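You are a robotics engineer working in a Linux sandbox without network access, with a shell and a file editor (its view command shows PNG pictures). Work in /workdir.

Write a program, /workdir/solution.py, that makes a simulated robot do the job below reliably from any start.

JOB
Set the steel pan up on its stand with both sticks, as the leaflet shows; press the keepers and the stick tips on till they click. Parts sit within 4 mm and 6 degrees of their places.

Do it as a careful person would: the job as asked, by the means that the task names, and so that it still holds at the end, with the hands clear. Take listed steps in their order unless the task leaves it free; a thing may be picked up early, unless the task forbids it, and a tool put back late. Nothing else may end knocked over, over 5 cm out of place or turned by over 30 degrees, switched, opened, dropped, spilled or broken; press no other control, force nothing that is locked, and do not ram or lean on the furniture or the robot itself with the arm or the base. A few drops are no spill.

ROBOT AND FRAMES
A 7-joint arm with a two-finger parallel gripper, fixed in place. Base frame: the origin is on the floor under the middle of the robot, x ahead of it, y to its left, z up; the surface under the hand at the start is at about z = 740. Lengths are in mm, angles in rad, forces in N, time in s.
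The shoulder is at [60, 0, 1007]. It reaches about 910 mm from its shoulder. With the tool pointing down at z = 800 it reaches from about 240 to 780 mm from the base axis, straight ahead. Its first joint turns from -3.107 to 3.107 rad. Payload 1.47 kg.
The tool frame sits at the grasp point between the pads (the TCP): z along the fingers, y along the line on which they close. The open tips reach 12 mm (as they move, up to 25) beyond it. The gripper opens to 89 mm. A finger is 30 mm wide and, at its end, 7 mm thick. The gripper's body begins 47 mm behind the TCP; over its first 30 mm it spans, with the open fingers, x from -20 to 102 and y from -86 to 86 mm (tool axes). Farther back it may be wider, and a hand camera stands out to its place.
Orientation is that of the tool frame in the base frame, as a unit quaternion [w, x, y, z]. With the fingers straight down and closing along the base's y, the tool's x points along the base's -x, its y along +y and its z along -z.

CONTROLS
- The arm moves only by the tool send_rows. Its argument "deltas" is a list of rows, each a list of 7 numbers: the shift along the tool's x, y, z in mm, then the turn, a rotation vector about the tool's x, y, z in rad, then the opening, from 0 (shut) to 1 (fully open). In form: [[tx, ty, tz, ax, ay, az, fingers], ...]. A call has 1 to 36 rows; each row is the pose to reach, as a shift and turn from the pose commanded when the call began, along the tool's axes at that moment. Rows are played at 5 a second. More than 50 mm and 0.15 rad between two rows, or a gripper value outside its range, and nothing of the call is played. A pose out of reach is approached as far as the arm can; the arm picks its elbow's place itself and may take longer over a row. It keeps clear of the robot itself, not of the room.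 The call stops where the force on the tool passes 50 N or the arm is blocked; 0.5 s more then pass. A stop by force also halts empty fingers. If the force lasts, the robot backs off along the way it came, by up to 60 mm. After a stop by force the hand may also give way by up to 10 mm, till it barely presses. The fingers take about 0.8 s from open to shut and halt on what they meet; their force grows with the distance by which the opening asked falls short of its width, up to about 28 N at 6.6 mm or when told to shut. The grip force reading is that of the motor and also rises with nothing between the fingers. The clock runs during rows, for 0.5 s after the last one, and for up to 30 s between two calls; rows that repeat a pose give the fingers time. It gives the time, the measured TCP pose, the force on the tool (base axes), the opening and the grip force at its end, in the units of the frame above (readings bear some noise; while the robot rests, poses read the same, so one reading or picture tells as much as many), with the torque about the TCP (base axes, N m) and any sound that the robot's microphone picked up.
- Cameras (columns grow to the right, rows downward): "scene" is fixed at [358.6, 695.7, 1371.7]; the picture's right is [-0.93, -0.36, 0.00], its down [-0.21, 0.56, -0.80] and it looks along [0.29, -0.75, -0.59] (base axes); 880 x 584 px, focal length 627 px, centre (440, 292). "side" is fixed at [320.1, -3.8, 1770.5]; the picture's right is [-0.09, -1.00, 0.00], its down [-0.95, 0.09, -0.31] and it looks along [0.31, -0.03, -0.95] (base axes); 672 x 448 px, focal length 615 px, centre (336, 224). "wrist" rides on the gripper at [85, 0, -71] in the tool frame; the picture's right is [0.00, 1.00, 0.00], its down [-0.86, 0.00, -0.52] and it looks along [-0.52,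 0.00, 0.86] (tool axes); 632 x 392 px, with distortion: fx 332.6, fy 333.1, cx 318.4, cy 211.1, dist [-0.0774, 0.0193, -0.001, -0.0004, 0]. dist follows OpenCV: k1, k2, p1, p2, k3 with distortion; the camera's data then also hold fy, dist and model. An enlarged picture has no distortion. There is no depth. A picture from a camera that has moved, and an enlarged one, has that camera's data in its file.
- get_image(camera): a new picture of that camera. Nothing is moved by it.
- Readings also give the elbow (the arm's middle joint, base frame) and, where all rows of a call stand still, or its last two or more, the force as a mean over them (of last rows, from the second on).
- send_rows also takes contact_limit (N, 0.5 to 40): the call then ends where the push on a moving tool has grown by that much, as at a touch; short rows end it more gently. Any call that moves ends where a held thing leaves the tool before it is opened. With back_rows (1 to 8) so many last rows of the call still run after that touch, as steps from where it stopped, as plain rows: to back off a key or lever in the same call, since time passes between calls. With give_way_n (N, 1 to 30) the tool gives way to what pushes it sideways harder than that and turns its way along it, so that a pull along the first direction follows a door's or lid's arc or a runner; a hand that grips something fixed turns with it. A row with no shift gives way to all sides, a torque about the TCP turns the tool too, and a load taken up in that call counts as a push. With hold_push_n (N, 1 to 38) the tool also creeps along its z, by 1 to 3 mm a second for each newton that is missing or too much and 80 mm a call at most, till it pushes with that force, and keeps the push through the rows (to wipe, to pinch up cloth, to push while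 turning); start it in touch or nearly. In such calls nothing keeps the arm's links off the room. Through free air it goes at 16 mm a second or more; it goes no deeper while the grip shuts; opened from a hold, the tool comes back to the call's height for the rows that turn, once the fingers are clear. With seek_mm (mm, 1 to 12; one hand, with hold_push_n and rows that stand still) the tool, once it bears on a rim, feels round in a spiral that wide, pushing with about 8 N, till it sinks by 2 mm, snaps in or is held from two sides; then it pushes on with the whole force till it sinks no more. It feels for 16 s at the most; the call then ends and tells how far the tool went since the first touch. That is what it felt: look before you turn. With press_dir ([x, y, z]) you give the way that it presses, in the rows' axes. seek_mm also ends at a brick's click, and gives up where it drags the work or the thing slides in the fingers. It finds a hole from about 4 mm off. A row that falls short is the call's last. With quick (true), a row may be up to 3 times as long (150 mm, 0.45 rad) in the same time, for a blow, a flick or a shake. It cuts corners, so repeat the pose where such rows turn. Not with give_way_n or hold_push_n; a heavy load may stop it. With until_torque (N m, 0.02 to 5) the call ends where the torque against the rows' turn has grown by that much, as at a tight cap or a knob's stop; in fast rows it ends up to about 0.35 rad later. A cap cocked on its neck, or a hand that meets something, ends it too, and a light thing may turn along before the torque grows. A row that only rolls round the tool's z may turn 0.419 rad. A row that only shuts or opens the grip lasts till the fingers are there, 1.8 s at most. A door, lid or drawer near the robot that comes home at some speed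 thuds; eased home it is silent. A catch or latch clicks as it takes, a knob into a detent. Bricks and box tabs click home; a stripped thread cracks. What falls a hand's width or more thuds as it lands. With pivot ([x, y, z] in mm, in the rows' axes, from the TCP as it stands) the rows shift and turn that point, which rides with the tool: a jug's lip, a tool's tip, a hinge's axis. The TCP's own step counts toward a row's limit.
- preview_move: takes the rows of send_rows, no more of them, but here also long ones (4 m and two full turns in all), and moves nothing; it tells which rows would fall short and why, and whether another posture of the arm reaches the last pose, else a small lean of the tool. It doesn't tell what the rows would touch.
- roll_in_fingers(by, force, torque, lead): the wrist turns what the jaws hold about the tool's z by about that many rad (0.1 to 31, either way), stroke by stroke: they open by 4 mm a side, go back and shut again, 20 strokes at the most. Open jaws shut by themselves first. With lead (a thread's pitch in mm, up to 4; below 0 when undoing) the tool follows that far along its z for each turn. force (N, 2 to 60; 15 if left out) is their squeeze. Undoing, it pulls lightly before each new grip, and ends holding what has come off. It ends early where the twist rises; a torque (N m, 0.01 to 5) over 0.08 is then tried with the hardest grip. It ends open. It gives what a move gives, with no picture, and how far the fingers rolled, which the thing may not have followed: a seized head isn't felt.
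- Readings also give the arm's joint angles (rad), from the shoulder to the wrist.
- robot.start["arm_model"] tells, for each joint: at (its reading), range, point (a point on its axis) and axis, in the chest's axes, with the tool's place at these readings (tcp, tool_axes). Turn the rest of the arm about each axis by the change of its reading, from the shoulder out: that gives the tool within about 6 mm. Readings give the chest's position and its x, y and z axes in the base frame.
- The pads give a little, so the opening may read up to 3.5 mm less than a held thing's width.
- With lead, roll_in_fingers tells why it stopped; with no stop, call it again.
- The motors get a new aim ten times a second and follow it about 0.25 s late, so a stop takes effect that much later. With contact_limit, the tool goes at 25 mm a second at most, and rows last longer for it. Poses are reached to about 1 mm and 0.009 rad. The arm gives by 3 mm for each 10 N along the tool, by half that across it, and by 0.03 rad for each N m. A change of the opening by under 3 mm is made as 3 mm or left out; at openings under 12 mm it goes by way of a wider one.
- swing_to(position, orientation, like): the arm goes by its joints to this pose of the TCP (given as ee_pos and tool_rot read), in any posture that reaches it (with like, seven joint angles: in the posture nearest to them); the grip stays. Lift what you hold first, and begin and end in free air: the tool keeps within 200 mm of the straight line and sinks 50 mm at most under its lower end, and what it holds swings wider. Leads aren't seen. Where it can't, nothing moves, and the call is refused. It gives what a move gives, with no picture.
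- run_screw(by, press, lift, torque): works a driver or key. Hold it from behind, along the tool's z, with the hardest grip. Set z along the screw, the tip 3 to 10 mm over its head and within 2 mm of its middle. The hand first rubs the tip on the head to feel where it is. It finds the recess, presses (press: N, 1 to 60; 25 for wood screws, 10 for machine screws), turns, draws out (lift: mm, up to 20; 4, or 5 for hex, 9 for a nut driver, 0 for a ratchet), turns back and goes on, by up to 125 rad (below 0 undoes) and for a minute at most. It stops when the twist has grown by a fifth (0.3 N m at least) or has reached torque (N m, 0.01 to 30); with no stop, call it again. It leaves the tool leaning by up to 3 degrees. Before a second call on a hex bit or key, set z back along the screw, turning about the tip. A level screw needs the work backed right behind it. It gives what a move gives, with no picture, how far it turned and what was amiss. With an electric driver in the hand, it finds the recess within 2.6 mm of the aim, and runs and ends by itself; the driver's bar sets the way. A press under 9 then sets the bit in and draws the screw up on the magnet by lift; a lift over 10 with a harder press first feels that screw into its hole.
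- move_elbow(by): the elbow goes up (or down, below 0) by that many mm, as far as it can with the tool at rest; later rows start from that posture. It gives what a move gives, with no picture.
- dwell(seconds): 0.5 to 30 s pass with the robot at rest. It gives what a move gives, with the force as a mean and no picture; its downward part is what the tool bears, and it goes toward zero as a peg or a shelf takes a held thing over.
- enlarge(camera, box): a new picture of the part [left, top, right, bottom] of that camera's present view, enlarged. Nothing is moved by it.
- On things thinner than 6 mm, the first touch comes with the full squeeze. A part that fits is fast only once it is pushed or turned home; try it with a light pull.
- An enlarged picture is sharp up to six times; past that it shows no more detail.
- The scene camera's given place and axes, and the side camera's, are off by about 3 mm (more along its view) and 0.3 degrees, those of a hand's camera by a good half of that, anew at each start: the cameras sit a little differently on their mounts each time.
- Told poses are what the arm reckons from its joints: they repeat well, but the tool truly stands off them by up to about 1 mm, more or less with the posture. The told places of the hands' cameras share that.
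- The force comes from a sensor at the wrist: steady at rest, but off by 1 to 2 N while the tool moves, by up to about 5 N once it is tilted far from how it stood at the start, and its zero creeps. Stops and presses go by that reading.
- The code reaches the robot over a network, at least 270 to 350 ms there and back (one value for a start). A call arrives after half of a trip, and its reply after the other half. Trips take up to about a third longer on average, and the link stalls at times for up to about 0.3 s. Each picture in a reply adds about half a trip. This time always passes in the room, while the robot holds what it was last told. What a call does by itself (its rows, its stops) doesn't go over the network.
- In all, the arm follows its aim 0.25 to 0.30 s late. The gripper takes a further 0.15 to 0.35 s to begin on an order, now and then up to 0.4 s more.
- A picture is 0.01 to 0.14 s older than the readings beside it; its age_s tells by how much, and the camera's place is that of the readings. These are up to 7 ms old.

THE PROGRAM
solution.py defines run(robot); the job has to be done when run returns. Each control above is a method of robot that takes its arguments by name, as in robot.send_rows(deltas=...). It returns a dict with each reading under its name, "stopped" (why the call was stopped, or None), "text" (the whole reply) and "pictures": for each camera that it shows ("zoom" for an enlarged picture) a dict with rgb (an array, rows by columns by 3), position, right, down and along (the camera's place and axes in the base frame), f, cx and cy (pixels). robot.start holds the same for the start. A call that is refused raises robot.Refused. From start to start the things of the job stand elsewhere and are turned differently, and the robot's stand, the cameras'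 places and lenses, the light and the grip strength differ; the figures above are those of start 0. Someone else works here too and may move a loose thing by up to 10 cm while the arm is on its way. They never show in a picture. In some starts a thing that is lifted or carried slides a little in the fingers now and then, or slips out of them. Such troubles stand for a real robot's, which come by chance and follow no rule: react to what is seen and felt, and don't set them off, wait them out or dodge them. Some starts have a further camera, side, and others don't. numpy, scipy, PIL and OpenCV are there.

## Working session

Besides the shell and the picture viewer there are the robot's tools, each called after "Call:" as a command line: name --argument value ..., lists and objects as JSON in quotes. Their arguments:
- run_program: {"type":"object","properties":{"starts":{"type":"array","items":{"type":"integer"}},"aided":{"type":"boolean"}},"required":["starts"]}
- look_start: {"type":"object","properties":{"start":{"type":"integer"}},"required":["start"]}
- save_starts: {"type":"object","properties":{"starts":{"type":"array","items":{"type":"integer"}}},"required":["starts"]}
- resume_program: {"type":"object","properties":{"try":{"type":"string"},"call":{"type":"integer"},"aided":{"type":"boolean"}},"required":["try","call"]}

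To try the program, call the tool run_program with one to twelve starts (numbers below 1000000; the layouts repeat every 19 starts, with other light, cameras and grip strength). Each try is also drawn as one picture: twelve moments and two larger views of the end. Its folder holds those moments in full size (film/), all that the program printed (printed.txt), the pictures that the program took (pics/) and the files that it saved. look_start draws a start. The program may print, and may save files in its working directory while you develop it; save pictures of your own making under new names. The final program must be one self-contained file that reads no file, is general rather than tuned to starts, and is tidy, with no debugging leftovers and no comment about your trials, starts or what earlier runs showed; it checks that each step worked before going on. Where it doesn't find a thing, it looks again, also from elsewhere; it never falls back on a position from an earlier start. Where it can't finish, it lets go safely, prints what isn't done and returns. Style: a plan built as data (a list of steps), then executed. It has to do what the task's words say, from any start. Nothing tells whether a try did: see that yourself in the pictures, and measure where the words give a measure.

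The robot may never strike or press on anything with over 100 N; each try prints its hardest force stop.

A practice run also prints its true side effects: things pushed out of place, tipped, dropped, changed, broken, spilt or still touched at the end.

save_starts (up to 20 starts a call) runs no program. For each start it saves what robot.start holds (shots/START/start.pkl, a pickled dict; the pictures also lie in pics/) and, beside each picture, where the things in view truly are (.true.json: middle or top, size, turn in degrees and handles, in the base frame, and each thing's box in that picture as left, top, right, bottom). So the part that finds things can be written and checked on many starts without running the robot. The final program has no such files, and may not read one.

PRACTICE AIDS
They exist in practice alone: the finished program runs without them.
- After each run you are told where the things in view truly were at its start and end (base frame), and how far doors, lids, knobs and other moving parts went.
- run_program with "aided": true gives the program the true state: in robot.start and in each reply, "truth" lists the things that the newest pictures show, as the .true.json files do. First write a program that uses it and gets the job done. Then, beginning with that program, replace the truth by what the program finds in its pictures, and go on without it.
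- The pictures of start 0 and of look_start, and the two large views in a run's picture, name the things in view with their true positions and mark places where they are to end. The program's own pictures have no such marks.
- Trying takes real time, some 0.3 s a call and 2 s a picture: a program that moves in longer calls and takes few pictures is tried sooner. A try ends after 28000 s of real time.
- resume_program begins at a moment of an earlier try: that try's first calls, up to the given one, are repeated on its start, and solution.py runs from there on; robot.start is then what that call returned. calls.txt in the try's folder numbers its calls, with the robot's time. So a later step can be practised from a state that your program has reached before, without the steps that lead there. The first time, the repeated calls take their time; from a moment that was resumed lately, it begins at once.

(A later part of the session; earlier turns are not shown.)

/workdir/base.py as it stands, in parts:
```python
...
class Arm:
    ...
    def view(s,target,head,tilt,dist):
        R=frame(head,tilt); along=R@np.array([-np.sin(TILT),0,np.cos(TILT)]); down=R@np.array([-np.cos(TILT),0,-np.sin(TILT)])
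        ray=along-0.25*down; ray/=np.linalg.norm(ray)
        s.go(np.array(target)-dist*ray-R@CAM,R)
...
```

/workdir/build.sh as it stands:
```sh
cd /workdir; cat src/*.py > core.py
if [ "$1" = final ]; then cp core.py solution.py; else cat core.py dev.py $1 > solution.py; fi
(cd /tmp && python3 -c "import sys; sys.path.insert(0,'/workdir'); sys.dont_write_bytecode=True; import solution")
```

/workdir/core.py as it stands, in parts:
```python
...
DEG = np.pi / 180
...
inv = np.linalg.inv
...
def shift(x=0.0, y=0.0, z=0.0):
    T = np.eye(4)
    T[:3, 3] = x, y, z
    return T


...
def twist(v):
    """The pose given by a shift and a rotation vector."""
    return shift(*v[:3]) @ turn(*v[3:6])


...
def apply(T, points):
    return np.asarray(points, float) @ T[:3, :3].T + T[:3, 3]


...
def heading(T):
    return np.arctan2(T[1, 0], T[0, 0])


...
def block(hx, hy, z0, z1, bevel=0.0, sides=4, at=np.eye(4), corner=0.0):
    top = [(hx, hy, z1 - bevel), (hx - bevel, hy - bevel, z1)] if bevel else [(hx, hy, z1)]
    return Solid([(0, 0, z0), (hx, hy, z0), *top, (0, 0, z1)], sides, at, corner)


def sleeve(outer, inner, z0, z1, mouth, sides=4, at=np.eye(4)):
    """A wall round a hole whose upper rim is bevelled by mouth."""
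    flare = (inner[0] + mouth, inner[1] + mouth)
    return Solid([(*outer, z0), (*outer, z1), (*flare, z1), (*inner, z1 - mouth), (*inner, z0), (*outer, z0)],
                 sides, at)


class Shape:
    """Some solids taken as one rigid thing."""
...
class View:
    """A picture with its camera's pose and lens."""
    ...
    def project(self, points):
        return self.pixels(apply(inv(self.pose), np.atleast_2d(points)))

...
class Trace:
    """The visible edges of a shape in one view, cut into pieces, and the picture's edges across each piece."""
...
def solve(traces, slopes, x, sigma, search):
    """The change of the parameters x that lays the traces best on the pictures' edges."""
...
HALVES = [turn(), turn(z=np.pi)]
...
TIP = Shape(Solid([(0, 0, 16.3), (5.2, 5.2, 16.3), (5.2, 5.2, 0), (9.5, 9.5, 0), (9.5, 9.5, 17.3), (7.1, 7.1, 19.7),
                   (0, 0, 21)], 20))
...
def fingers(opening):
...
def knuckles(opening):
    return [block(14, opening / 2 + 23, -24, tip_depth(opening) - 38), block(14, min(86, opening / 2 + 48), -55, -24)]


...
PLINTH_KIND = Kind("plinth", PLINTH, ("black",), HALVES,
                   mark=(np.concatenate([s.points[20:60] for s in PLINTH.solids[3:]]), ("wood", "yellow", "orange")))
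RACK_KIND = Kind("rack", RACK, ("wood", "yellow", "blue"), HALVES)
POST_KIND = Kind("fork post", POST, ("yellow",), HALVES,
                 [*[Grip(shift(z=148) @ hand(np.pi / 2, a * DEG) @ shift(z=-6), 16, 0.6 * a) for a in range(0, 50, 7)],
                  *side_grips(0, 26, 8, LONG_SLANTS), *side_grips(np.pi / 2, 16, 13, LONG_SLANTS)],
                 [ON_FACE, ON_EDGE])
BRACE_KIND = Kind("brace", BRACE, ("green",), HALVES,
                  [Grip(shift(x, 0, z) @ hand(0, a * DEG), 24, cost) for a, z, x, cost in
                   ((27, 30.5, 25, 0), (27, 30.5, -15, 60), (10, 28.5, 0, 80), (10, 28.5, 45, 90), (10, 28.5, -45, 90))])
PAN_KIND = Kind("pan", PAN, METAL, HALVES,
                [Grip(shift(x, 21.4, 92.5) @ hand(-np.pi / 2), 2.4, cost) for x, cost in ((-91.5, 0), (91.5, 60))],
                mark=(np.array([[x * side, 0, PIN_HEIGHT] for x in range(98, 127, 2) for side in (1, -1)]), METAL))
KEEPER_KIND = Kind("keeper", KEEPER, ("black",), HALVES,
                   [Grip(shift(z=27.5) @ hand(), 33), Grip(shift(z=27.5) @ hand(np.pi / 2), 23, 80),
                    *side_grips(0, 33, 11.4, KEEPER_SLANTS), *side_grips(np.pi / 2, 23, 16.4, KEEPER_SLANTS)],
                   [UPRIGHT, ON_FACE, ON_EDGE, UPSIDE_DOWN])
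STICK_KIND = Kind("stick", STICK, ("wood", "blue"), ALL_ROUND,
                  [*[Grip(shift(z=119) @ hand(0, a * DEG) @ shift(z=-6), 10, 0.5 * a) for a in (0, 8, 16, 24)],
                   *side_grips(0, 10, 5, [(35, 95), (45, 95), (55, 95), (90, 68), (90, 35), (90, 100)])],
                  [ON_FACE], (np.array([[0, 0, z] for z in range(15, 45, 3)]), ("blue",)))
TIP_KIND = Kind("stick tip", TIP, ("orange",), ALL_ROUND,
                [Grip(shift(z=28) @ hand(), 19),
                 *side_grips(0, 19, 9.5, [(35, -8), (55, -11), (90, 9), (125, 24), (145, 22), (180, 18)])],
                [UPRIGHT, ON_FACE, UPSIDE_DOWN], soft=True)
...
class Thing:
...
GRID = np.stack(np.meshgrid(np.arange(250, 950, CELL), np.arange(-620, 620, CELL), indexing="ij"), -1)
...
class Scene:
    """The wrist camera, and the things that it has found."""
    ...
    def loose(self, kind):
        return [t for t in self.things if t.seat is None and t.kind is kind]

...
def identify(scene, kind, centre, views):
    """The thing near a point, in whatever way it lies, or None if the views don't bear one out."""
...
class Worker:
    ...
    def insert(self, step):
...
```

```bash
cd /workdir && cat src/70_job.py; cat cl.sh mkresume.sh summ.sh
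```

```text
# ---------------------------------------------------------------- the job

@dataclass(eq=False)
class Step:
    """One part to be let down into, over or onto its place."""
    name: str
    kind: Kind
    seat: np.ndarray             # where it ends, on the plinth
    depth: float                 # how far it goes in
    hosts: tuple = ()            # the seats of the parts whose tops it goes on
    slack: float = 4.0           # how far short of its seat it may be let go
    clicks: bool = False
    from_front: float = 0.0      # how far it is slid in level, between its hosts


SIDES = ("right", "left")
PLAN = [
    *[Step(f"{side} fork post", POST_KIND, T, 32) for side, T in zip(SIDES, SOCKETS)],
    Step("brace", BRACE_KIND, shift(z=52), 134, tuple(SOCKETS)),
    Step("pan", PAN_KIND, shift(z=20 + SLOT_FLOOR + 3.5 - PIN_HEIGHT), 26, tuple(SOCKETS), slack=12, from_front=135),
    *[Step(f"{side} keeper", KEEPER_KIND, T @ shift(z=POST_HEIGHT - 11.5), 11.5, (T,), slack=5, clicks=True)
      for side, T in zip(SIDES, SOCKETS)],
    *[Step(f"{side} stick", STICK_KIND, T, 30) for side, T in zip(SIDES, HOLDERS)],
    *[Step(f"{side} stick tip", TIP_KIND, T @ shift(z=STICK_HEIGHT - 16.3), 16.3, (T,), slack=7.5, clicks=True)
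      for side, T in zip(SIDES, HOLDERS)],
]
ATTEMPTS = 9
SURVEY = [shift(570, y, 1080) @ hand(0, 28 * DEG) for y in (-280, 0, 280)]
SECOND_SURVEY = [shift(x, y, 1050) @ hand(np.arctan2(y, x), tilt * DEG)
                 for x, y, tilt in ((380, 330, 20), (640, 200, 35), (400, 0, 20), (640, -200, 35), (380, -330, 20))]
PARK = pulled_in(SURVEY[1], 80)
NUDGES = [(0, 0), (0, 0), (2, 0), (-2, 0), (0, 2), (0, -2)]
PLINTH_SPREAD = (1.5, 1.5, 0.5, 0.002, 0.002, 0.008)


class DeadEnd(Trouble):
    """A trouble that trying again won't mend."""


class Worker:
    def __init__(self, robot):
        self.arm = Arm(robot)
        self.scene = Scene(self.arm)
        self.stale = True        # whether the table has to be looked over before the next move
        self.move = None         # the move under way, while its part is in the hand
        self.grasp = None        # the part's pose in the tool frame when it was taken or last slid
        self.hold = None         # the same as last seen
        self.origin = None       # where it was taken from

    # ---- moving

    def room(self, opening, *skip):
        part = self.move and self.move.part
        return Room(self.scene.obstacles(part, *skip), self.scene.table, opening, part and (part.kind.shape, self.hold))

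    def holding(self):
        return self.arm.width > (self.arm.opening + 0.6 if self.move.part.kind.soft else self.move.grip.width * 0.6)

    def mind_part(self):
        if self.move and not self.holding():
            part, self.move = self.move.part, None
            self.scene.things.remove(part)
            raise Trouble(f"the {part.kind.name} has left the fingers")

    def go(self, *poses, **options):
        stopped = self.arm.move(*poses, **options)
        self.mind_part()
        if stopped:
            raise Trouble(stopped)

    def travel(self, goal, opening=None):
        room = self.room(max(self.arm.width, opening or 0))
        self.arm.opening = self.arm.opening if opening is None else opening
        self.go(*room.route(self.arm.aim, goal, 2.0 if self.move else 0.0), step=25 if self.move else 40)

    # ---- looking

    def begin(self):
        arm, scene = self.arm, self.scene
        arm.swing(pulled_in(SURVEY[0 if arm.pose[1, 3] < 0 else -1], 80))
        views = [scene.look()]
        arm.grip(25)
        scene.calibrate([*views, scene.look()])

    def look_around(self, kind):
        """Survey the table, and again from other places while the plinth or a thing of this kind is missing."""
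        scene, views = self.scene, []
        for poses in (SURVEY, SECOND_SURVEY):
            for pose in poses if poses[0][1, 3] * self.arm.aim[1, 3] > 0 else poses[::-1]:
                self.travel(pose, FULL_OPENING)
                views.append(scene.look())
            if not scene.find_plinth(views):
                continue
            scene.survey(views)
            for other in filter(scene.missing, COUNTS):
                for centre in patches(scene, other, views):
                    if scene.missing(other) and self.inspect(other, centre):
                        scene.map_clutter(views)
            if not scene.missing(kind) or poses is SECOND_SURVEY and scene.loose(kind):
                self.stale = False
                return
        raise DeadEnd(f"the {kind.name} or the plinth is nowhere to be seen")

    def inspect(self, kind, centre):
        """Look at a place closely from several sides, and add the thing of this kind that lies there, if any."""
        scene, room, options, views = self.scene, self.room(FULL_OPENING), [], []
        across = np.cross(unit(centre * [1, 1, 0]), UP)
        for head, tilt, distance in product(range(0, 360, 30), (0, 20, 40), 0.65 * kind.shape.size + np.array([135, 190, 260])):
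            tool = turn(*across * tilt * DEG) @ hand(head * DEG)
            along = (tool @ scene.mount)[:3, 2]
            tool = shift(*centre - distance * along) @ tool @ shift(*-scene.mount[:3, 3])
            if along[2] < -0.6 and room.gap(tool) > 15:
                options.append((room.strain(tool) + distance / 4, along, tool))
        for _ in range(4):
            costs = [cost + sum(200 * np.exp(-8 * np.sum((along - view.pose[:3, 2]) ** 2)) for view in views)
                     for cost, along, _ in options]
            if np.isfinite(min(costs, default=np.inf)):
                self.travel(options[np.argmin(costs)][2], FULL_OPENING)
                views.append(scene.look())
        thing = views and identify(scene, kind, centre, views)
        if thing:
            scene.things.append(thing)
        return thing

    def hosts(self, step):
        return [t for seat in step.hosts for t in self.scene.mounted() if np.allclose(t.seat, seat)]

    def sight_part(self, view):
        """Find how the part sits in the fingers."""
        part = self.move.part
        part.pose = view.tool @ self.grasp
        spread, pads = np.array([2, 0.6, 2, 0.012, 0.04, 0.012]), view.tool @ shift(z=15)
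        seen = self.scene.locate(part, [view], spread, 8, pads)
        if not seen or np.linalg.norm((inv(view.tool) @ part.pose - self.grasp)[:3, 3]) > 5:
            seen |= self.scene.locate(part, [view], spread * 3, 24, pads)
            self.grasp = inv(view.tool) @ part.pose
        self.hold = inv(view.tool) @ part.pose

    def sight_plinth(self, view):
        """Bring the plinth's pose up to date, if enough of it is in view."""
        plinth = self.scene.plinth
        in_view = view.inside(view.project(apply(plinth.pose, PLINTH.skin[0]))).mean() > 0.2
        return not in_view or self.scene.locate(plinth, [view], PLINTH_SPREAD, 5)

    def sight_place(self, step, view):
        """Find the part's poses at the mouth of its place and at home."""
        scene, drifts = self.scene, []
        if not self.sight_plinth(view):
            raise Trouble("the plinth is not where it was")
        for host in self.hosts(step):
            host.pose = scene.seated(host, host.seat)
            scene.locate(host, [view], (0.4, 0.4, 0.5, 0.01, 0.01, 0.015), 4)
            top = [0, 0, host.kind.shape.size]
            drifts.append(apply(inv(scene.plinth.pose) @ host.pose, top) - apply(host.seat, top))
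        drift = np.mean(drifts, 0) if drifts else np.zeros(3)
        skew = (drifts[0][1] - drifts[-1][1]) / 224 if drifts else 0.0
        mouth = scene.plinth.pose @ shift(*drift[:2], step.depth) @ step.seat @ turn(z=skew)
        return mouth, scene.plinth.pose @ step.seat

    def sits(self, step, part):
        """Whether a part is in its place, as far as is known; one that clicks home may still stand proud."""
        miss = untwist(inv(self.scene.seated(part, step.seat)) @ part.pose)
        return (np.linalg.norm(miss[:2]) < 5 and abs(miss[2]) < (step.slack if step.clicks else 4)
                and np.linalg.norm(miss[3:5]) < (15 if step.clicks else 6) * DEG)

    def check(self, step, part):
        """Make sure that the part sits in its place, looking again from elsewhere if need be; returns the part."""
        scene = self.scene
        for back in (0, 50):
            if back:
                self.arm.move(pulled_in(shift(z=back) @ self.arm.aim, 25))
            view = scene.look()
            self.sight_plinth(view)
            part.pose = scene.seated(part, step.seat)
            if scene.locate(part, [view], (2, 2, 3, 0.012, 0.012, 0.02), 9) and self.sits(step, part):
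                return part
        scene.things.remove(part)
        part = self.inspect(step.kind, part.middle)
        if not part or not self.sits(step, part):
            raise Trouble(f"the {step.name} doesn't sit in its place")
        return part

    # ---- handling

    def pick(self, move):
        arm, part, grip = self.arm, move.part, move.grip
        part.pose = part.pose @ move.start_turn
        near = 48 if part.racked or part.kind is PAN_KIND else 28
        above = part.pose @ grip.pose @ shift(z=-near - 45)
        self.travel(pulled_in(above, 2 * overreach(above)), move.opening)
        for back, reach in ((near, 8), (0, 4)):
            spread, frame = (STANDING_LOOSE, None) if part.racked else (LYING_FLAT, shift(*part.middle))
            if not self.scene.locate(part, [self.scene.look()], spread, reach, frame):
                self.scene.things.remove(part)
                raise Trouble(f"the {part.kind.name} is not where it was")
            if back:
                self.go(part.pose @ grip.pose @ shift(z=-back), step=15)
        tool = part.pose @ grip.pose
        if arm.move(tool @ shift(z=2 - near), tool, step=3, contact_limit=4):
            if np.linalg.norm((arm.pose - tool)[:3, 3]) > 4:
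                raise Trouble(f"the fingers don't get to the {part.kind.name}")
            arm.move(shift(z=1) @ arm.aim)
        arm.grip(grip.width - 2.5 if part.kind.soft else 0)
        self.move, self.origin = move, part.pose
        self.grasp = self.hold = inv(grip.pose)
        if not self.holding() or arm.width > grip.width + 2:
            self.move = None
            raise Trouble(f"the fingers closed to {arm.width} mm on the {part.kind.name}")
        self.go(shift(z=LIFT) @ arm.aim, step=6)

    def line_up(self, step):
        """Bring the part over its place, looking at both; returns the tool's poses at the mouth and at home."""
        for _ in range(4):
            view = self.scene.look()
            self.sight_part(view)
            mouth, home = [T @ self.move.end_turn @ inv(self.hold) for T in self.sight_place(step, view)]
            goal, points = shift(z=HOVER) @ mouth, apply(self.hold, step.kind.shape.points)
            if (np.abs(apply(goal, points) - apply(self.arm.aim, points)).max(0) < [1, 1, 3]).all():
                break
            self.go(shift(z=max(0, goal[2, 3] - self.arm.aim[2, 3])) @ self.arm.aim, goal, step=3)
        return mouth, home

    def lower(self, mouth, home, limit):
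        """Let the part down till it bears on something; returns how far short of home that is."""
        inside = between(mouth, home, 6 / (mouth[2, 3] - home[2, 3]))
        rows = divide([self.arm.aim, shift(z=HOVER - 2) @ mouth, inside], 1.7)
        rows += divide([inside, shift(z=4) @ home], 40) + divide([shift(z=4) @ home, shift(z=-4 - limit) @ home], 1.5)
        self.arm.play(rows, contact_limit=limit)
        self.mind_part()
        return self.arm.pose[2, 3] - home[2, 3]

    def push_on(self, home):
        """Grip a soft part hard now that it has met its place, and push it on; returns whether it went."""
        arm, touch = self.arm, self.arm.pose[2, 3]
        arm.grip(0)
        arm.move(pulled_in(shift(z=-16) @ home, 2.5), step=2, contact_limit=15)
        self.mind_part()
        return arm.clicked or arm.pose[2, 3] < touch - 3.5

    def insert(self, step):
        plinth = self.scene.plinth.pose
        for front in (step.from_front, 0) if step.from_front else (0,):
            self.travel(plinth @ shift(0, -front, step.depth + HOVER + 8) @ step.seat @ self.move.end_turn @ inv(self.hold))
        self.arm.clicked = False
        for number, nudge in enumerate(NUDGES):
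            mouth, home = [shift(*nudge) @ T for T in self.line_up(step)]
            short = self.lower(mouth, home, 4 if step.kind.soft else 14 if number else 8)
            if step.kind.soft and short < step.depth + 3 and self.push_on(home) or short < step.slack:
                return
            self.go(shift(z=HOVER) @ mouth, step=4)
        raise Trouble(f"the {step.name} doesn't go in")

    def set_down(self, pose):
        """Let the part down till it stands at this pose, on the table or in the rack."""
        self.travel(shift(z=LIFT) @ pose @ inv(self.hold))
        for nudge in NUDGES:
            self.sight_part(self.scene.look())
            home = shift(*nudge) @ pose @ inv(self.hold)
            self.go(shift(z=LIFT) @ home, step=4)
            self.arm.move(shift(z=-10) @ home, step=2, contact_limit=4)
            if self.arm.pose[2, 3] < home[2, 3] + 8 or nudge is NUDGES[-1]:
                return
            self.go(shift(z=LIFT) @ home, step=4)

    def let_go(self):
        """Open the fingers a little and draw them back."""
        arm = self.arm
        if self.move:
            self.move.part.pose, self.move = arm.pose @ self.hold, None
        arm.grip(min(FULL_OPENING, arm.width + 8))
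        arm.move(arm.aim @ shift(z=-60), step=8, contact_limit=8)

    def press(self, step, part):
        """Push the part home with the shut fingertips, harder each time till it clicks."""
        arm, room = self.arm, self.room(0, part)
        top = apply(part.pose, [0, 0, part.kind.shape.points[:, 2].max() + tip_depth(0)])
        touch = min((shift(*top) @ hand(a * DEG) for a in range(0, 360, 15)), key=room.strain)
        self.travel(shift(z=15) @ touch, 0)
        for force in (20, 40, 40):
            # the arm gives outward under the push, so the push slants inward
            arm.move(shift(z=3) @ touch, pulled_in(shift(z=-force - 8) @ touch, 0.12 * (force + 8)),
                     step=2, contact_limit=force)
            self.go(shift(z=6) @ touch, step=4)
            if arm.clicked:
                break
        self.go(shift(z=60) @ touch, step=10)
        if not arm.clicked:
            raise Trouble(f"the {step.name} doesn't click")

    # ---- the steps

    def choose(self, step, planner):
        """The best next move of any part that would do; one that has fallen over comes first."""
        scene = self.scene
        home, skip = scene.plinth.pose @ step.seat, self.hosts(step) if step.from_front else []
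        moves = [planner.next_move(part, home, step.depth, skip) for part in scene.loose(step.kind)]
        move = min(moves, key=lambda m: m.cost + np.linalg.norm(m.part.middle - home[:3, 3]) / 20 + 1000 * m.part.pose[2, 2])
        if not np.isfinite(move.cost):
            raise Trouble(f"the {step.kind.name} can't be taken where it lies")
        planner.tried.append(move.grip)
        return move

    def perform(self, step, planner):
        """Bring a step on by one move; returns whether it is done."""
        scene = self.scene
        if abs(self.arm.joints[2]) > 1.2:
            self.travel(PARK)
            self.arm.swing(PARK)
        if self.stale or not scene.loose(step.kind):
            self.look_around(step.kind)
        part = next((part for part in scene.loose(step.kind) if self.sits(step, part)), None)
        if not part:
            move = self.choose(step, planner)
            self.pick(move)
            if move.rest is not None:
                self.set_down(move.rest @ move.end_turn)
                self.let_go()
                scene.things.remove(move.part)
                self.stale = not self.inspect(step.kind, move.part.middle)
                return False
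            self.insert(step)
            self.let_go()
            part = self.check(step, move.part)
        if step.clicks and not self.arm.clicked:
            self.press(step, part)
            part = self.check(step, part)
        part.seat, part.racked = step.seat, False
        return True

    def recover(self):
        """Get the hand free after a trouble."""
        self.stale = True
        if self.move:
            try:
                self.set_down(self.origin)
            except Trouble as trouble:
                print(f"Putting it back: {trouble}")
        self.let_go()

    def achieve(self, step):
        planner = Planner(self.scene)
        for _ in range(ATTEMPTS):
            try:
                if self.perform(step, planner):
                    return True
            except Trouble as trouble:
                print(f"{step.name}: {trouble}")
                if isinstance(trouble, DeadEnd):
                    return False
                self.recover()
        return False

    def park(self):
        try:
            self.travel(PARK, FULL_OPENING)
        except Trouble as trouble:
            print(f"The hand stays where it is: {trouble}")


def run(robot):
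    worker = Worker(robot)
    worker.begin()
    left = list(PLAN)
    while left and worker.achieve(left[0]):
        left.pop(0)
    worker.park()
    print("Not done: " + ", ".join(step.name for step in left) if left else "Done.")
#!/bin/bash
# cl.sh run pattern before after [width]: log excerpt
grep -v "^  err" /workdir/runs/$1/log.txt | grep -m${6:-1} -B$3 -A$4 -E "$2" | sed -E 's/ M \[[^]]*\]//; s/ +/ /g; s/; the commanded pose[^[]*//; s/ j \[[^]]*\]//' | cut -c1-${5:-150}
#!/bin/bash
# mkresume.sh runs/xxx N test.py : dev build with state N embedded as _DATA, test.py defines run()
cd /workdir
python3 - "$1" "$2" <<'PY' > /tmp/state.py
import sys,base64
d=open('%s/state%03d.pkl'%(sys.argv[1],int(sys.argv[2])),'rb').read()
print("import base64,zlib\n_DATA=zlib.decompress(base64.b64decode(%r))"%base64.b64encode(__import__('zlib').compress(d)).decode())
PY
cat /tmp/state.py $3 > /tmp/extra.py; bash build.sh /tmp/extra.py
#!/bin/bash
# summ.sh NNN : compact digest of the logs of one run_program call
for d in $(ls -d /workdir/runs/$1_start* | sort -t t -k3 -n); do
  echo "== ${d##*/} short:$(grep SHORT $d/log.txt | awk '{printf " %.0f",$2}') snaps $(grep -c 'heard.*snap' $d/log.txt) maxF $(grep -o 'F \[[^]]*\]' $d/log.txt | tr -d 'F[],' | awk '{f=sqrt($1*$1+$2*$2+$3*$3); if(f>m)m=f} END{printf "%.0f",m}')"
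  grep -E " NO |heard|stopped|reach|TROUBLE in (pick|insert|check|press|look|put|recover)" $d/log.txt | grep -v -E "sup 0.00|touch|snap" | sed -E 's/ M \[[^]]*\]//' | cut -c1-${2:-170} | head -${3:-8}
done
```

```bash
cd /workdir && bash build.sh && ls runs | tail -3
```

```text
020_start5
020_start6
020_start7
```

Call:
run_program --starts '[6,14,17]'

```text
start 6: the program ran to its end; ended at 446 s after 197 calls; force stops 0; side effects: none; picture: runs/021_start6/film.png
truly, at the start (base frame, mm): steel pan plinth middle [605.0, -30.0, 766.0], turned -77.0 degrees; yellow fork post middle [712.0, 414.0, 835.0], turned -93.0 degrees; pan stick middle [706.0, 290.0, 819.0], turned -93.0 degrees; yellow fork post middle [709.0, 354.0, 835.0], turned -93.0 degrees; pan stick middle [703.0, 235.0, 819.0], turned -93.0 degrees; green brace middle [776.0, -30.0, 746.0], turned -86.0 degrees; steel pan middle [611.0, -366.0, 791.0], turned 25.0 degrees; black keeper middle [563.0, 416.0, 748.0], turned -109.0 degrees; orange stick tip middle [591.0, 282.0, 750.0], turned -112.0 degrees; black keeper middle [609.0, 337.0, 748.0], turned -63.0 degrees; orange stick tip middle [516.0, 182.0, 750.0], turned -126.0 degrees
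truly, at the end (base frame, mm): steel pan plinth middle [605.0, -30.0, 766.0], turned -77.0 degrees; yellow fork post middle [580.0, 79.0, 843.0], turned -77.0 degrees; pan stick middle [534.0, 105.0, 827.0], turned -137.0 degrees; yellow fork post middle [630.0, -139.0, 843.0], turned -77.0 degrees; pan stick middle [600.0, -183.0, 827.0], turned -79.0 degrees; green brace middle [604.0, -30.0, 798.0], turned -77.0 degrees; steel pan middle [604.0, -30.0, 869.0], turned 103.0 degrees; black keeper middle [580.0, 79.0, 923.0], turned 103.0 degrees; orange stick tip middle [534.0, 105.0, 889.0], turned -174.0 degrees; black keeper middle [630.0, -139.0, 923.0], turned 103.0 degrees; orange stick tip middle [600.0, -183.0, 889.0], turned -158.0 degrees
Done.

start 14: the program ran to its end; ended at 663 s after 277 calls; force stops 0; side effects: none; picture: runs/021_start14/film.png
truly, at the start (base frame, mm): steel pan plinth middle [577.0, -26.0, 766.0], turned -93.0 degrees; yellow fork post middle [710.0, 392.0, 835.0], turned -94.0 degrees; pan stick middle [701.0, 267.0, 819.0], turned -94.0 degrees; yellow fork post middle [706.0, 332.0, 835.0], turned -94.0 degrees; pan stick middle [698.0, 212.0, 819.0], turned -94.0 degrees; green brace middle [757.0, -75.0, 746.0], turned -121.0 degrees; steel pan middle [603.0, -374.0, 791.0], turned -1.0 degrees; black keeper middle [628.0, 356.0, 748.0], turned -89.0 degrees; orange stick tip middle [482.0, 205.0, 750.0], turned -83.0 degrees; black keeper middle [627.0, 301.0, 748.0], turned -119.0 degrees; orange stick tip middle [524.0, 225.0, 750.0], turned -95.0 degrees
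truly, at the end (base frame, mm): steel pan plinth middle [577.0, -26.0, 766.0], turned -93.0 degrees; yellow fork post middle [584.0, 86.0, 843.0], turned -93.0 degrees; pan stick middle [548.0, 124.0, 827.0], turned -152.0 degrees; yellow fork post middle [571.0, -138.0, 843.0], turned -93.0 degrees; pan stick middle [531.0, -172.0, 827.0], turned -93.0 degrees; green brace middle [578.0, -27.0, 798.0], turned -93.0 degrees; steel pan middle [578.0, -26.0, 869.0], turned 87.0 degrees; black keeper middle [571.0, -138.0, 923.0], turned 87.0 degrees; orange stick tip middle [531.0, -172.0, 890.0], turned -86.0 degrees; black keeper middle [584.0, 86.0, 923.0], turned -92.0 degrees; orange stick tip middle [548.0, 124.0, 890.0], turned -39.0 degrees
left keeper: the keeper is not where it was
left stick tip: the stick tip has left the fingers
Done.

start 17: the program ran to its end; ended at 532 s after 228 calls; force stops 0; side effects: none; picture: runs/021_start17/film.png
truly, at the start (base frame, mm): steel pan plinth middle [635.0, -51.0, 766.0], turned -92.0 degrees; yellow fork post middle [740.0, 370.0, 835.0], turned -104.0 degrees; pan stick middle [710.0, 248.0, 819.0], turned -104.0 degrees; yellow fork post middle [725.0, 311.0, 835.0], turned -104.0 degrees; pan stick middle [697.0, 195.0, 819.0], turned -104.0 degrees; green brace middle [772.0, -43.0, 746.0], turned -89.0 degrees; steel pan middle [661.0, -369.0, 791.0], turned 14.0 degrees; black keeper middle [550.0, 316.0, 748.0], turned -127.0 degrees; orange stick tip middle [468.0, 173.0, 750.0], turned -119.0 degrees; black keeper middle [542.0, 224.0, 748.0], turned -68.0 degrees; orange stick tip middle [519.0, 145.0, 750.0], turned -78.0 degrees
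truly, at the end (base frame, mm): steel pan plinth middle [635.0, -51.0, 766.0], turned -92.0 degrees; yellow fork post middle [639.0, 61.0, 843.0], turned -92.0 degrees; pan stick middle [601.0, 98.0, 827.0], turned -152.0 degrees; yellow fork post middle [632.0, -163.0, 843.0], turned -92.0 degrees; pan stick middle [592.0, -197.0, 827.0], turned -92.0 degrees; green brace middle [635.0, -51.0, 798.0], turned -92.0 degrees; steel pan middle [635.0, -50.0, 869.0], turned 88.0 degrees; black keeper middle [632.0, -163.0, 923.0], turned 88.0 degrees; orange stick tip middle [601.0, 98.0, 889.0], turned 148.0 degrees; black keeper middle [639.0, 61.0, 923.0], turned -92.0 degrees; orange stick tip middle [592.0, -197.0, 889.0], turned -65.0 degrees
brace: the brace has left the fingers
Done.
```

```bash
cd /workdir && grep -E "IDENT|PATCHES|TROUBLE|chose|SITS|PUSHED|heard|LOOK" runs/021_start14/log.txt | sed -E 's/ M \[[^]]*\]//; s/ +/ /g' | cut -c1-220; echo; grep -E "IDENT|PATCHES|TROUBLE|SITS|PUSHED|thud|LOOK" runs/021_start17/log.txt | sed -E 's/ M \[[^]]*\]//; s/ +/ /g' | cut -c1-220; echo; grep -E "SITS" runs/021_start6/log.txt
```

```text
LOOK_AROUND fork post cpu 1
 chose grip 2 cost 15 [706. 332. 906.] tilt 14 cam +0.2 j [0.2 1.1 0.6] over 0 -> seat [ 572. -139. 912.] tilt 14 cam +0.2 j [0.1 0.6 0.3] over 0
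 SITS right fork post True [-0. -0.5 -1.3] [ 0.2 -0.1 0. ]
 chose grip 3 cost 18 [710. 392. 906.] tilt 21 cam +0.4 j [0.3 1. 0.8] over 0 -> seat [583. 84. 914.] tilt 21 cam +0.4 j [0.2 0.5 0.4] over 0
 SITS left fork post True [-0.3 -0.2 -0.3] [ 0.2 -0.1 -0.1]
 chose grip 0 cost 15 [772. -54. 771.] tilt 27 cam +0.5 j [0.6 0.9 1.6] over 0 -> seat [582. -2. 822.] tilt 27 cam +0.5 j [0.6 0.9 2.1] over 0
 SITS brace True [-1.3 -1.4 0.6] [-0. 0.1 0.2]
 chose grip 0 cost 4 [ 514. -351. 832.] tilt 0 cam +0.0 j [0. 0.9 0.9] over 0 -> seat [ 550. -117. 910.] tilt 0 cam +0.0 j [0. 1. 0.2] over 0
 SITS pan True [-0.5 -1.2 -1.4] [-0.4 0.2 -0.2]
 chose grip 0 cost 27 [630. 354. 767.] tilt 0 cam +0.0 j [0. 1. 1.] over 0 -> seat [ 572. -138. 942.] tilt 0 cam +0.0 j [0. 1.1 1.4] over 0
 SITS right keeper True [ 0.1 -0. -0.5] [ 0. -0. 0.2]
 mv 229s [573.9, -139.6, 956.4] F [-0.6, 0.0, 3.3] w 0.0 21.7 j [-0.2 -0.1 0. 1.1 -0. ] stopped in row 19: touch ['heard: snap']
 SITS right keeper True [ 0.5 -1.2 -1.4] [ 0.4 0.3 -0.2]
 chose grip 0 cost 66 [630. 300. 767.] tilt 0 cam +0.0 j [0. 0.9 0.6] over 0 -> seat [583. 85. 942.] tilt 0 cam +0.0 j [0. 1.1 1.4] over 0
 TROUBLE in pick the keeper is not where it was
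 TROUBLE in perform the keeper is not where it was
LOOK_AROUND keeper cpu 12
 PATCHES keeper [[610.0, 355.0, 757.0], [802.0, 570.0, 746.0], [740.0, 332.0, 756.0]]
 IDENT [40, 41, 42, 43] keeper near [610. 355. 757.] -> (array([607.4, 358.9, 748.4]), 'up', array([0., 0., 1.]), 'z axis', array([-0., 0., 1.])) 1.7s 1.00/120 0.74/37 0.61/19 0.68/48 0.26/-79 0.31/-59 0.26/-65 0.37/-35
 chose grip 0 cost 17 [607. 359. 768.] tilt 0 cam -0.0 j [0. 0.9 0.8] over 0 -> seat [587. 84. 942.] tilt 0 cam +0.0 j [0. 1.1 1.4] over 0
 SITS left keeper True [-0.1 0.1 -1.2] [0.1 0.2 0.6]
 mv 320s [585.0, 85.3, 956.1] F [0.2, -0.2, -0.5] w 0.0 21.5 j [ 0.1 0. -0. 1.1 -0.1] stopped in row 16: touch ['heard: snap']
 SITS left keeper True [-0. 1.6 -2.3] [-0.3 -0. 0.4]
 chose grip 1 cost 10 [699. 212. 877.] tilt 8 cam +0.1 j [0. 0.9 0.2] over 0 -> seat [ 531. -173. 885.] tilt 8 cam +0.1 j [0.2 0.8 0.9] over 0
 SITS right stick True [ 0.4 -0.5 -0.5] [ 0. 0.1 -0. ]
 chose grip 1 cost 10 [702. 267. 877.] tilt 8 cam +0.1 j [0. 1. 0.1] over 0 -> seat [547. 124. 885.] tilt 8 cam +0.1 j [0.2 0.8 1. ] over 0
 SITS left stick True [-0.5 0.3 0.3] [ 0. -0.1 0. ]
 chose grip 0 cost 10 [486. 204. 768.] tilt 0 cam +0.0 j [0. 0.6 0.1] over 0 -> seat [ 531. -173. 907.] tilt 0 cam +0.0 j [0. 1. 0.8] over 0
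 mv 422s [530.7, -171.4, 907.1] F [0.4, -0.4, 0.8] w 18.7 25.4 j [ 0.2 -0.6 0.1 0.9 -0.9] stopped in row 11: touch ['heard: snap']
 PUSHED True -1.1
 SITS right stick tip True [-0.2 -0.3 -0.1] [ 0. -0.1 0. ]
 chose grip 0 cost 9 [527. 223. 768.] tilt 0 cam -0.0 j [0. 0.6 0.1] over 0 -> seat [548. 124. 907.] tilt 0 cam +0.0 j [0. 1. 1.1] over 0
 mv 445s [532.9, 189.2, 941.4] F [0.2, 0.0, -0.4] w 16.3 0.0 j [ 0.5 -0.1 0. 1.1 0.3] stopped in row 11: the held thing left the tool; the commanded pose is now the measured one ['heard: thud, thud']
 TROUBLE in insert the stick tip has left the fingers
 TROUBLE in perform the stick tip has left the fingers
LOOK_AROUND stick tip cpu 23
 PATCHES stick tip [[714.0, 401.0, 760.0], [702.0, 340.0, 766.0], [708.0, 385.0, 778.0]]
 IDENT [70, 71, 72, 73] stick tip near [714. 401. 760.] -> None 1.3s 0.42/-20 0.45/-15 0.58/-1 0.60/-4 0.23/-51 0.25/-35 0.39/-23
 IDENT [74, 75, 76, 77] stick tip near [702. 340. 766.] -> None 1.4s 0.42/-19 0.47/-20 0.44/-16 0.48/-13 0.65/2 0.54/2 0.40/-23
 IDENT [78, 79, 80, 81] stick tip near [708. 385. 778.] -> None 1.3s 0.46/-17 0.59/4 0.42/-9 0.63/8 0.45/-7 0.58/18
 PATCHES stick tip [[714.0, 399.0, 763.0], [438.0, 465.0, 751.0], [709.0, 343.0, 760.0]]
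 IDENT [87, 88, 89, 90] stick tip near [714. 399. 763.] -> None 1.6s 0.42/-19 0.37/-27 0.64/9 0.37/-35 0.33/-42 0.44/-25 0.32/-38 0.32/-31
 IDENT [91, 92, 93, 94] stick tip near [438. 465. 751.] -> (array([435.2, 464.6, 749.5]), 'up', array([-1., 0., 0.]), 'z axis', array([-0.31, -0.95, 0. ])) 1.5s 0.93/58 0.82/49 0.60/-11 0.52/-22 0.50/-11 0.50/-11 0.53/-4
 chose grip 4 cost 166 [434. 460. 770.] tilt 35 cam +0.6 j [1. 0.2 1.3] over 0 -> seat [542. 141. 894.] tilt 55 cam -0.8 j [1. 1.3 0.8] over 0
 mv 653s [541.8, 138.8, 898.3] F [0.1, -0.5, -0.4] w 18.7 26.7 j [ 0.4 0.3 -1. 1.2 -0.9] stopped in row 11: touch ['heard: snap']
 PUSHED True 2.2
 SITS left stick tip True [-0.4 -0.1 0.2] [ 0. -0.1 0. ]

LOOK_AROUND fork post cpu 1
 SITS right fork post True [ 0.2 0.1 -0.2] [0.3 0. 0.2]
 SITS left fork post True [-0. -0.6 0.4] [ 0.1 0. -0. ]
 TROUBLE in insert the brace has left the fingers
 TROUBLE in perform the brace has left the fingers
LOOK_AROUND brace cpu 8
 PATCHES brace [[727.0, 47.0, 867.0], [754.0, -55.0, 795.0]]
 IDENT [21, 22, 23, 24] brace near [727. 47. 867.] -> None 1.1s 0.22/-217 0.40/-101 0.18/-151 0.21/-229
 IDENT [25, 26, 27, 28] brace near [754. -55. 795.] -> (array([770.8, -42.1, 746. ]), 'up', array([0., 0., 1.]), 'z axis', array([ 0., -0., 1.])) 1.0s 0.96/437 0.17/-142 0.23/-152
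 SITS brace True [-1.4 1.4 1.1] [ 0. 0.1 -0.1]
 SITS pan True [ 0.4 -1. 0.2] [-0.6 0.1 0.1]
 SITS right keeper True [ 0. -0.4 -0.3] [-0. -0.1 -0.1]
 SITS right keeper True [ 0.3 -1.1 -1.4] [ 0.3 -0. -0.1]
 SITS left keeper True [-0.5 0.1 -0.5] [-0. 0.2 -0.1]
 SITS left keeper True [ 0.1 1.2 -1. ] [-0.4 0. -0.2]
 SITS right stick True [ 0.3 -0. 0.2] [-0.2 0.1 0. ]
 SITS left stick True [-0. 0.1 0.2] [-0.1 0. 0. ]
 PUSHED True 4.3
 SITS right stick tip True [-1.4 -0.2 3.7] [-0. -0.1 -0. ]
 SITS right stick tip True [ 0.6 -1.9 -1.4] [-0. -0. -0.]
 PUSHED True 3.7
 SITS left stick tip True [-1.7 -0.1 3.8] [ 0.1 -0.2 0. ]
 SITS left stick tip True [-0.1 -0.5 0.5] [ 0. 0. -0.]

  SITS right fork post True [-0.   0.2 -0.1] [ 0.1 -0.2 -0. ]
  SITS left fork post True [-0.6 -0.3  1.2] [-0.  -0.2  0.1]
  SITS brace True [-0.4 -0.1  1.8] [-0.   0.1  0.1]
  SITS pan True [-0.5  0.2 -0.2] [ 0.1  0.1 -0.2]
  SITS right keeper True [-0.1 -0.1 -0.4] [ 0.  -0.3  0.1]
  SITS right keeper True [-0.4 -0.5 -2.2] [ 0.2 -0.2 -0.1]
  SITS left keeper True [-1.2  0.1 -0.4] [-0.  -0.3  0.1]
  SITS left keeper True [-0.2 -0.9 -1.4] [0.3 0.  0.2]
  SITS right stick True [-0.2  0.2  0.4] [-0.  -0.1 -0. ]
  SITS left stick True [-0.2  0.1  0.4] [ 0. -0.  0.]
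  SITS right stick tip True [-1.7  0.4  3.7] [-0.  -0.2 -0. ]
  SITS right stick tip True [ 1.  -1.5 -1.3] [-0. -0. -0.]
  SITS left stick tip True [-1.9  0.2  3.8] [ 0.1 -0.2  0. ]
  SITS left stick tip True [-0.8 -0.3  0.6] [ 0.1 -0.2  0. ]
```

View /workdir/runs/021_start14/film.png

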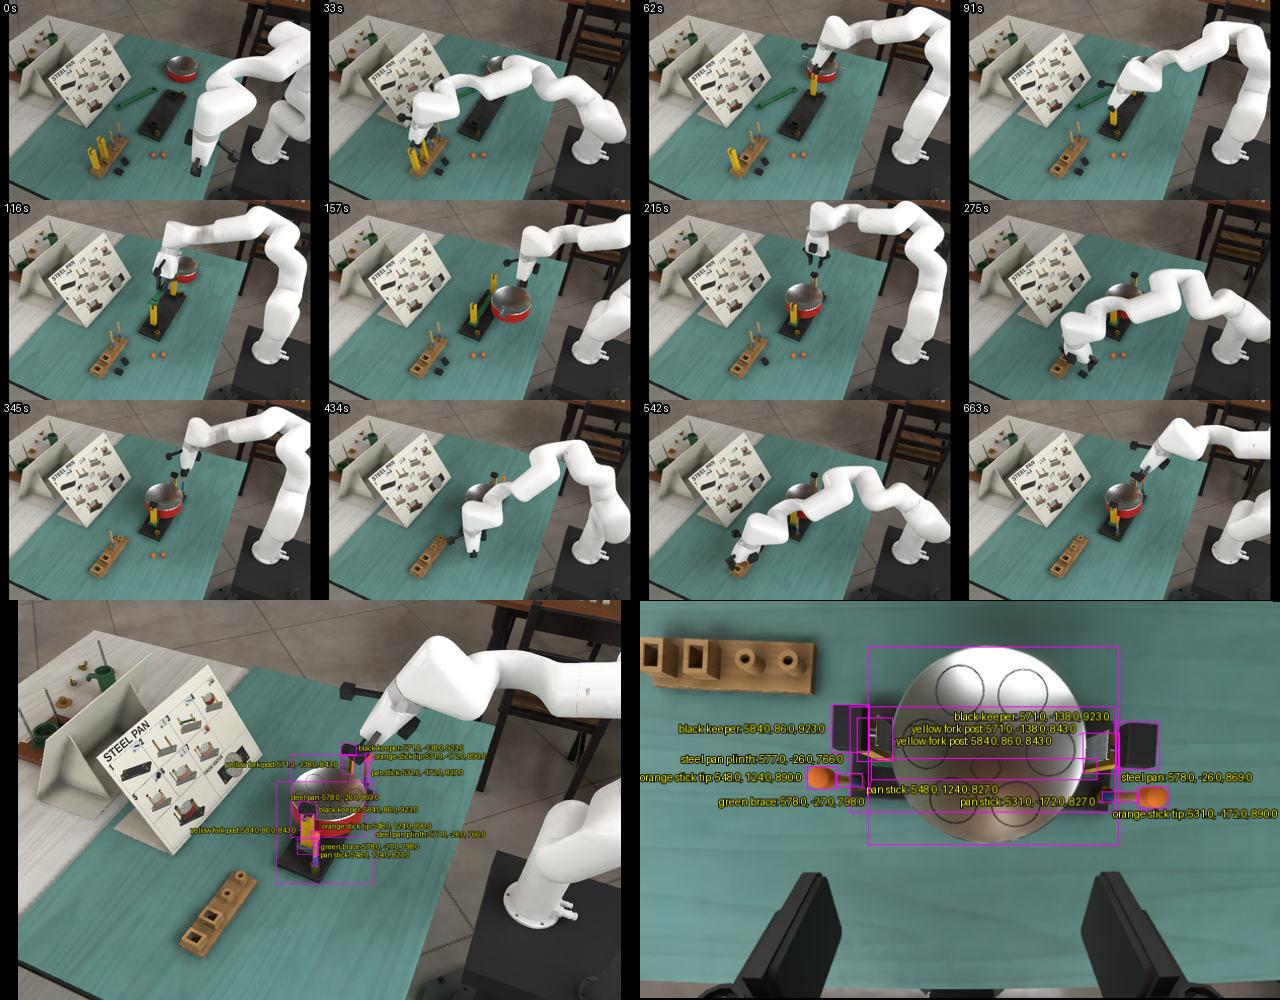

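```bash
cd /workdir && cat mont.py zoom.py; ls runs/021_start14 | head -5; ls runs/021_start14/pics | sed -n '138,150p'; ls runs/021_start14/*.pkl | grep -v state
```

```text
import sys, cv2, numpy as np
def mont(files, out, cols=2, w=None):
    ims=[cv2.imread(f) if isinstance(f,str) else f for f in files]
    if w: ims=[cv2.resize(i,(w,int(i.shape[0]*w/i.shape[1])),interpolation=cv2.INTER_AREA) for i in ims]
    H=max(i.shape[0] for i in ims); W=max(i.shape[1] for i in ims)
    rows=(len(ims)+cols-1)//cols
    M=np.zeros((rows*H,cols*W,3),np.uint8)
    for k,i in enumerate(ims):
        M[k//cols*H:k//cols*H+i.shape[0], k%cols*W:k%cols*W+i.shape[1]]=i
    cv2.imwrite(out,M)
if __name__=='__main__':
    mont(sys.argv[4:], sys.argv[1], int(sys.argv[2]), int(sys.argv[3]) or None)
_Z = []
def zoom(w, cam, P, r):
    pic = w.arm.robot.get_image(camera=cam)["pictures"][cam]; v = View(pic); c = np.clip(v.project(P)[0], r, v.size - r)
    z = w.arm.robot.enlarge(camera=cam, box=[int(c[0]-r), int(c[1]-r), int(c[0]+r), int(c[1]+r)])["pictures"]["zoom"]
    _Z.append(cv2.resize(np.asarray(z["rgb"])[..., ::-1], (260, 260), interpolation=cv2.INTER_AREA))
    n = 6; rows = _Z + [np.zeros_like(_Z[0])] * (-len(_Z) % n)
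    cv2.imwrite('zoom.png', np.vstack([np.hstack(rows[i:i + n]) for i in range(0, len(rows), n)]))
calls.txt
film
film.png
ident040.pkl
ident070.pkl
230_wrist.png
238_wrist.json
238_wrist.png
240_wrist.json
240_wrist.png
243_wrist.json
243_wrist.png
245_wrist.json
245_wrist.png
247_wrist.json
247_wrist.png
251_wrist.json
251_wrist.png
runs/021_start14/ident040.pkl
runs/021_start14/ident070.pkl
runs/021_start14/ident074.pkl
runs/021_start14/ident078.pkl
runs/021_start14/ident087.pkl
runs/021_start14/ident091.pkl
runs/021_start14/patch039_per.pkl
runs/021_start14/patch069_tip.pkl
runs/021_start14/patch086_tip.pkl
```

```bash
cd /workdir && cat > dumps.py <<'EOF'
"""offline helpers: load the view dumps of a dev run"""
import pickle, sys, numpy as np, cv2
sys.dont_write_bytecode = True
import core as C
from core import *
np.set_printoptions(precision=2, suppress=True, linewidth=200)
K = {k.name: k for k in (PLINTH_KIND, RACK_KIND, POST_KIND, BRACE_KIND, PAN_KIND, KEEPER_KIND, STICK_KIND, TIP_KIND)}
def load(f):
    d = pickle.load(open(f, 'rb')); s = Scene(None); s.table = d['table']
    s.things = [Thing(K[n], p, seat) for n, p, seat in d['things']]
    s.plinth = next((t for t in s.things if t.kind is PLINTH_KIND), None)
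    s.ground = np.unpackbits(d['ground'])[:GRID.size // 2].reshape(GRID.shape[:2]) > 0
    vs = []
    for v in d['views']:
        o = View.__new__(View); o.__dict__.update({k: x for k, x in v.items() if k not in ('labels', 'im')})
        o.rgb = cv2.imdecode(v['rgb'], 1).astype(np.float32)
        o.covers = [(Shape(*fingers(o.opening).solids, knuckles(o.opening)[0]), inv(o.mount))]; vs.append(o)
    return s, vs, K[d['kind']], d.get('centre')
def crop(view, P, r, things=(), out=320, gain=1.3):
    c = view.project(P)[0]; px = r * view.focal[0] / np.linalg.norm(P - view.pose[:3, 3]); k = out / (2 * px)
    M = np.array([[k, 0, out / 2 - k * c[0]], [0, k, out / 2 - k * c[1]]])
    im = cv2.warpAffine(np.clip(view.rgb[..., ::-1] * gain, 0, 255).astype(np.uint8), M, (out, out), flags=cv2.INTER_CUBIC)
    for shape, pose in things:
        t = Trace(view, shape, inv(view.pose) @ pose, 1)
        for p, a, w, pk, pl in zip(t.at, t.across, t.weight, t.peaks, t.places):
            d = np.array([-a[1], a[0]]) * w * 3; ok = (pk * (abs(pl) < 1.5)).max() > 0.3
            Q = lambda q: tuple(int(v) for v in np.rint((M @ [*q, 1]) * 16))
            cv2.line(im, Q(p - d), Q(p + d), (0, 255, 0) if ok else (255, 0, 255), 1, cv2.LINE_AA, 4)
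    return im
def sheet(ims, name, cols=4):
    ims = ims + [np.zeros_like(ims[0])] * (-len(ims) % cols)
    cv2.imwrite(name, np.vstack([np.hstack(ims[i:i + cols]) for i in range(0, len(ims), cols)]))
def fit_dims(views, build, pose, p0, sig, psig=(1, 1, 1, .01, .01, .01)):
    """fit shape parameters and pose together"""
    p0 = np.array(p0, float); sig = np.r_[psig, sig]
    for rnd in range(4):
        def pts(x): return apply(pose @ twist(x[:6]), build(p0 + x[6:]).points)
        traces = [Trace(v, build(p0), inv(v.pose) @ pose, 3 if rnd == 0 else 1) for v in views]
        def off(x):
            P = pts(x); return np.concatenate([np.sum((t.view.project(P[t.ends[:, 0]] * (1 - t.share[:, None]) + P[t.ends[:, 1]] * t.share[:, None]) - t.at) * t.across, 1) for t in traces])
        J = np.array([off(d) / d.sum() for d in np.diag(sig * .02)]).T
        st, sup = solve(traces, J, np.zeros(len(sig)), sig, rnd == 0)
        pose = pose @ twist(st[:6]); p0 = p0 + st[6:]
    return pose, p0, (sup > .3).mean()
EOF
cat > /tmp/a.py <<'EOF'
import sys; sys.path.insert(0,'/workdir')
from dumps import *
s, vs, k, c = load('runs/021_start14/ident074.pkl'); vs += load('runs/021_start14/ident070.pkl')[1] + load('runs/021_start14/ident078.pkl')[1]
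rack = s.loose(RACK_KIND)[0]; print(rack.pose[:3,3], heading(rack.pose)/DEG)
def build(p): return Shape(block(p[0], p[1], 0, p[2]), *[sleeve((p[3], p[4]), (p[5], p[6]), 0, p[7], 1.5, at=shift(x,0,12)) for x in (-90,-30)], *[sleeve((p[8],p[8]),(p[9],p[9]),0,p[10],1.6,20,shift(x,0,12)) for x in (35,90)])
P = rack.pose if heading(rack.pose) < 0 else rack.pose @ HALVES[1]
P, p, sup = fit_dims(vs, build, P, [110,32,12,14,19,8.5,13.5,32,10.4,5.5,30], [1,1,.5,1,1,1,1,5,1,1,5], (1,1,.1,.001,.001,.01)); print(p, sup)
s2, v2, k, c = load('runs/021_start14/ident091.pkl')
tp = identify(s2, k, c, v2)
sheet([crop(v, P[:3,3], 125, [(build(p), P)]) for v in vs[:4]] + [crop(v, tp.middle, 22, [(TIP, tp.pose)]) for v in v2], '/tmp/a.png')
EOF
python3 /tmp/a.py
```

```text
[705.6  301.27 739.91] 86.24707397512645
[110.13  32.18  10.62  16.14  21.15   8.63  13.8   23.44  11.35   5.46  26.35] 0.7748101597276774
```

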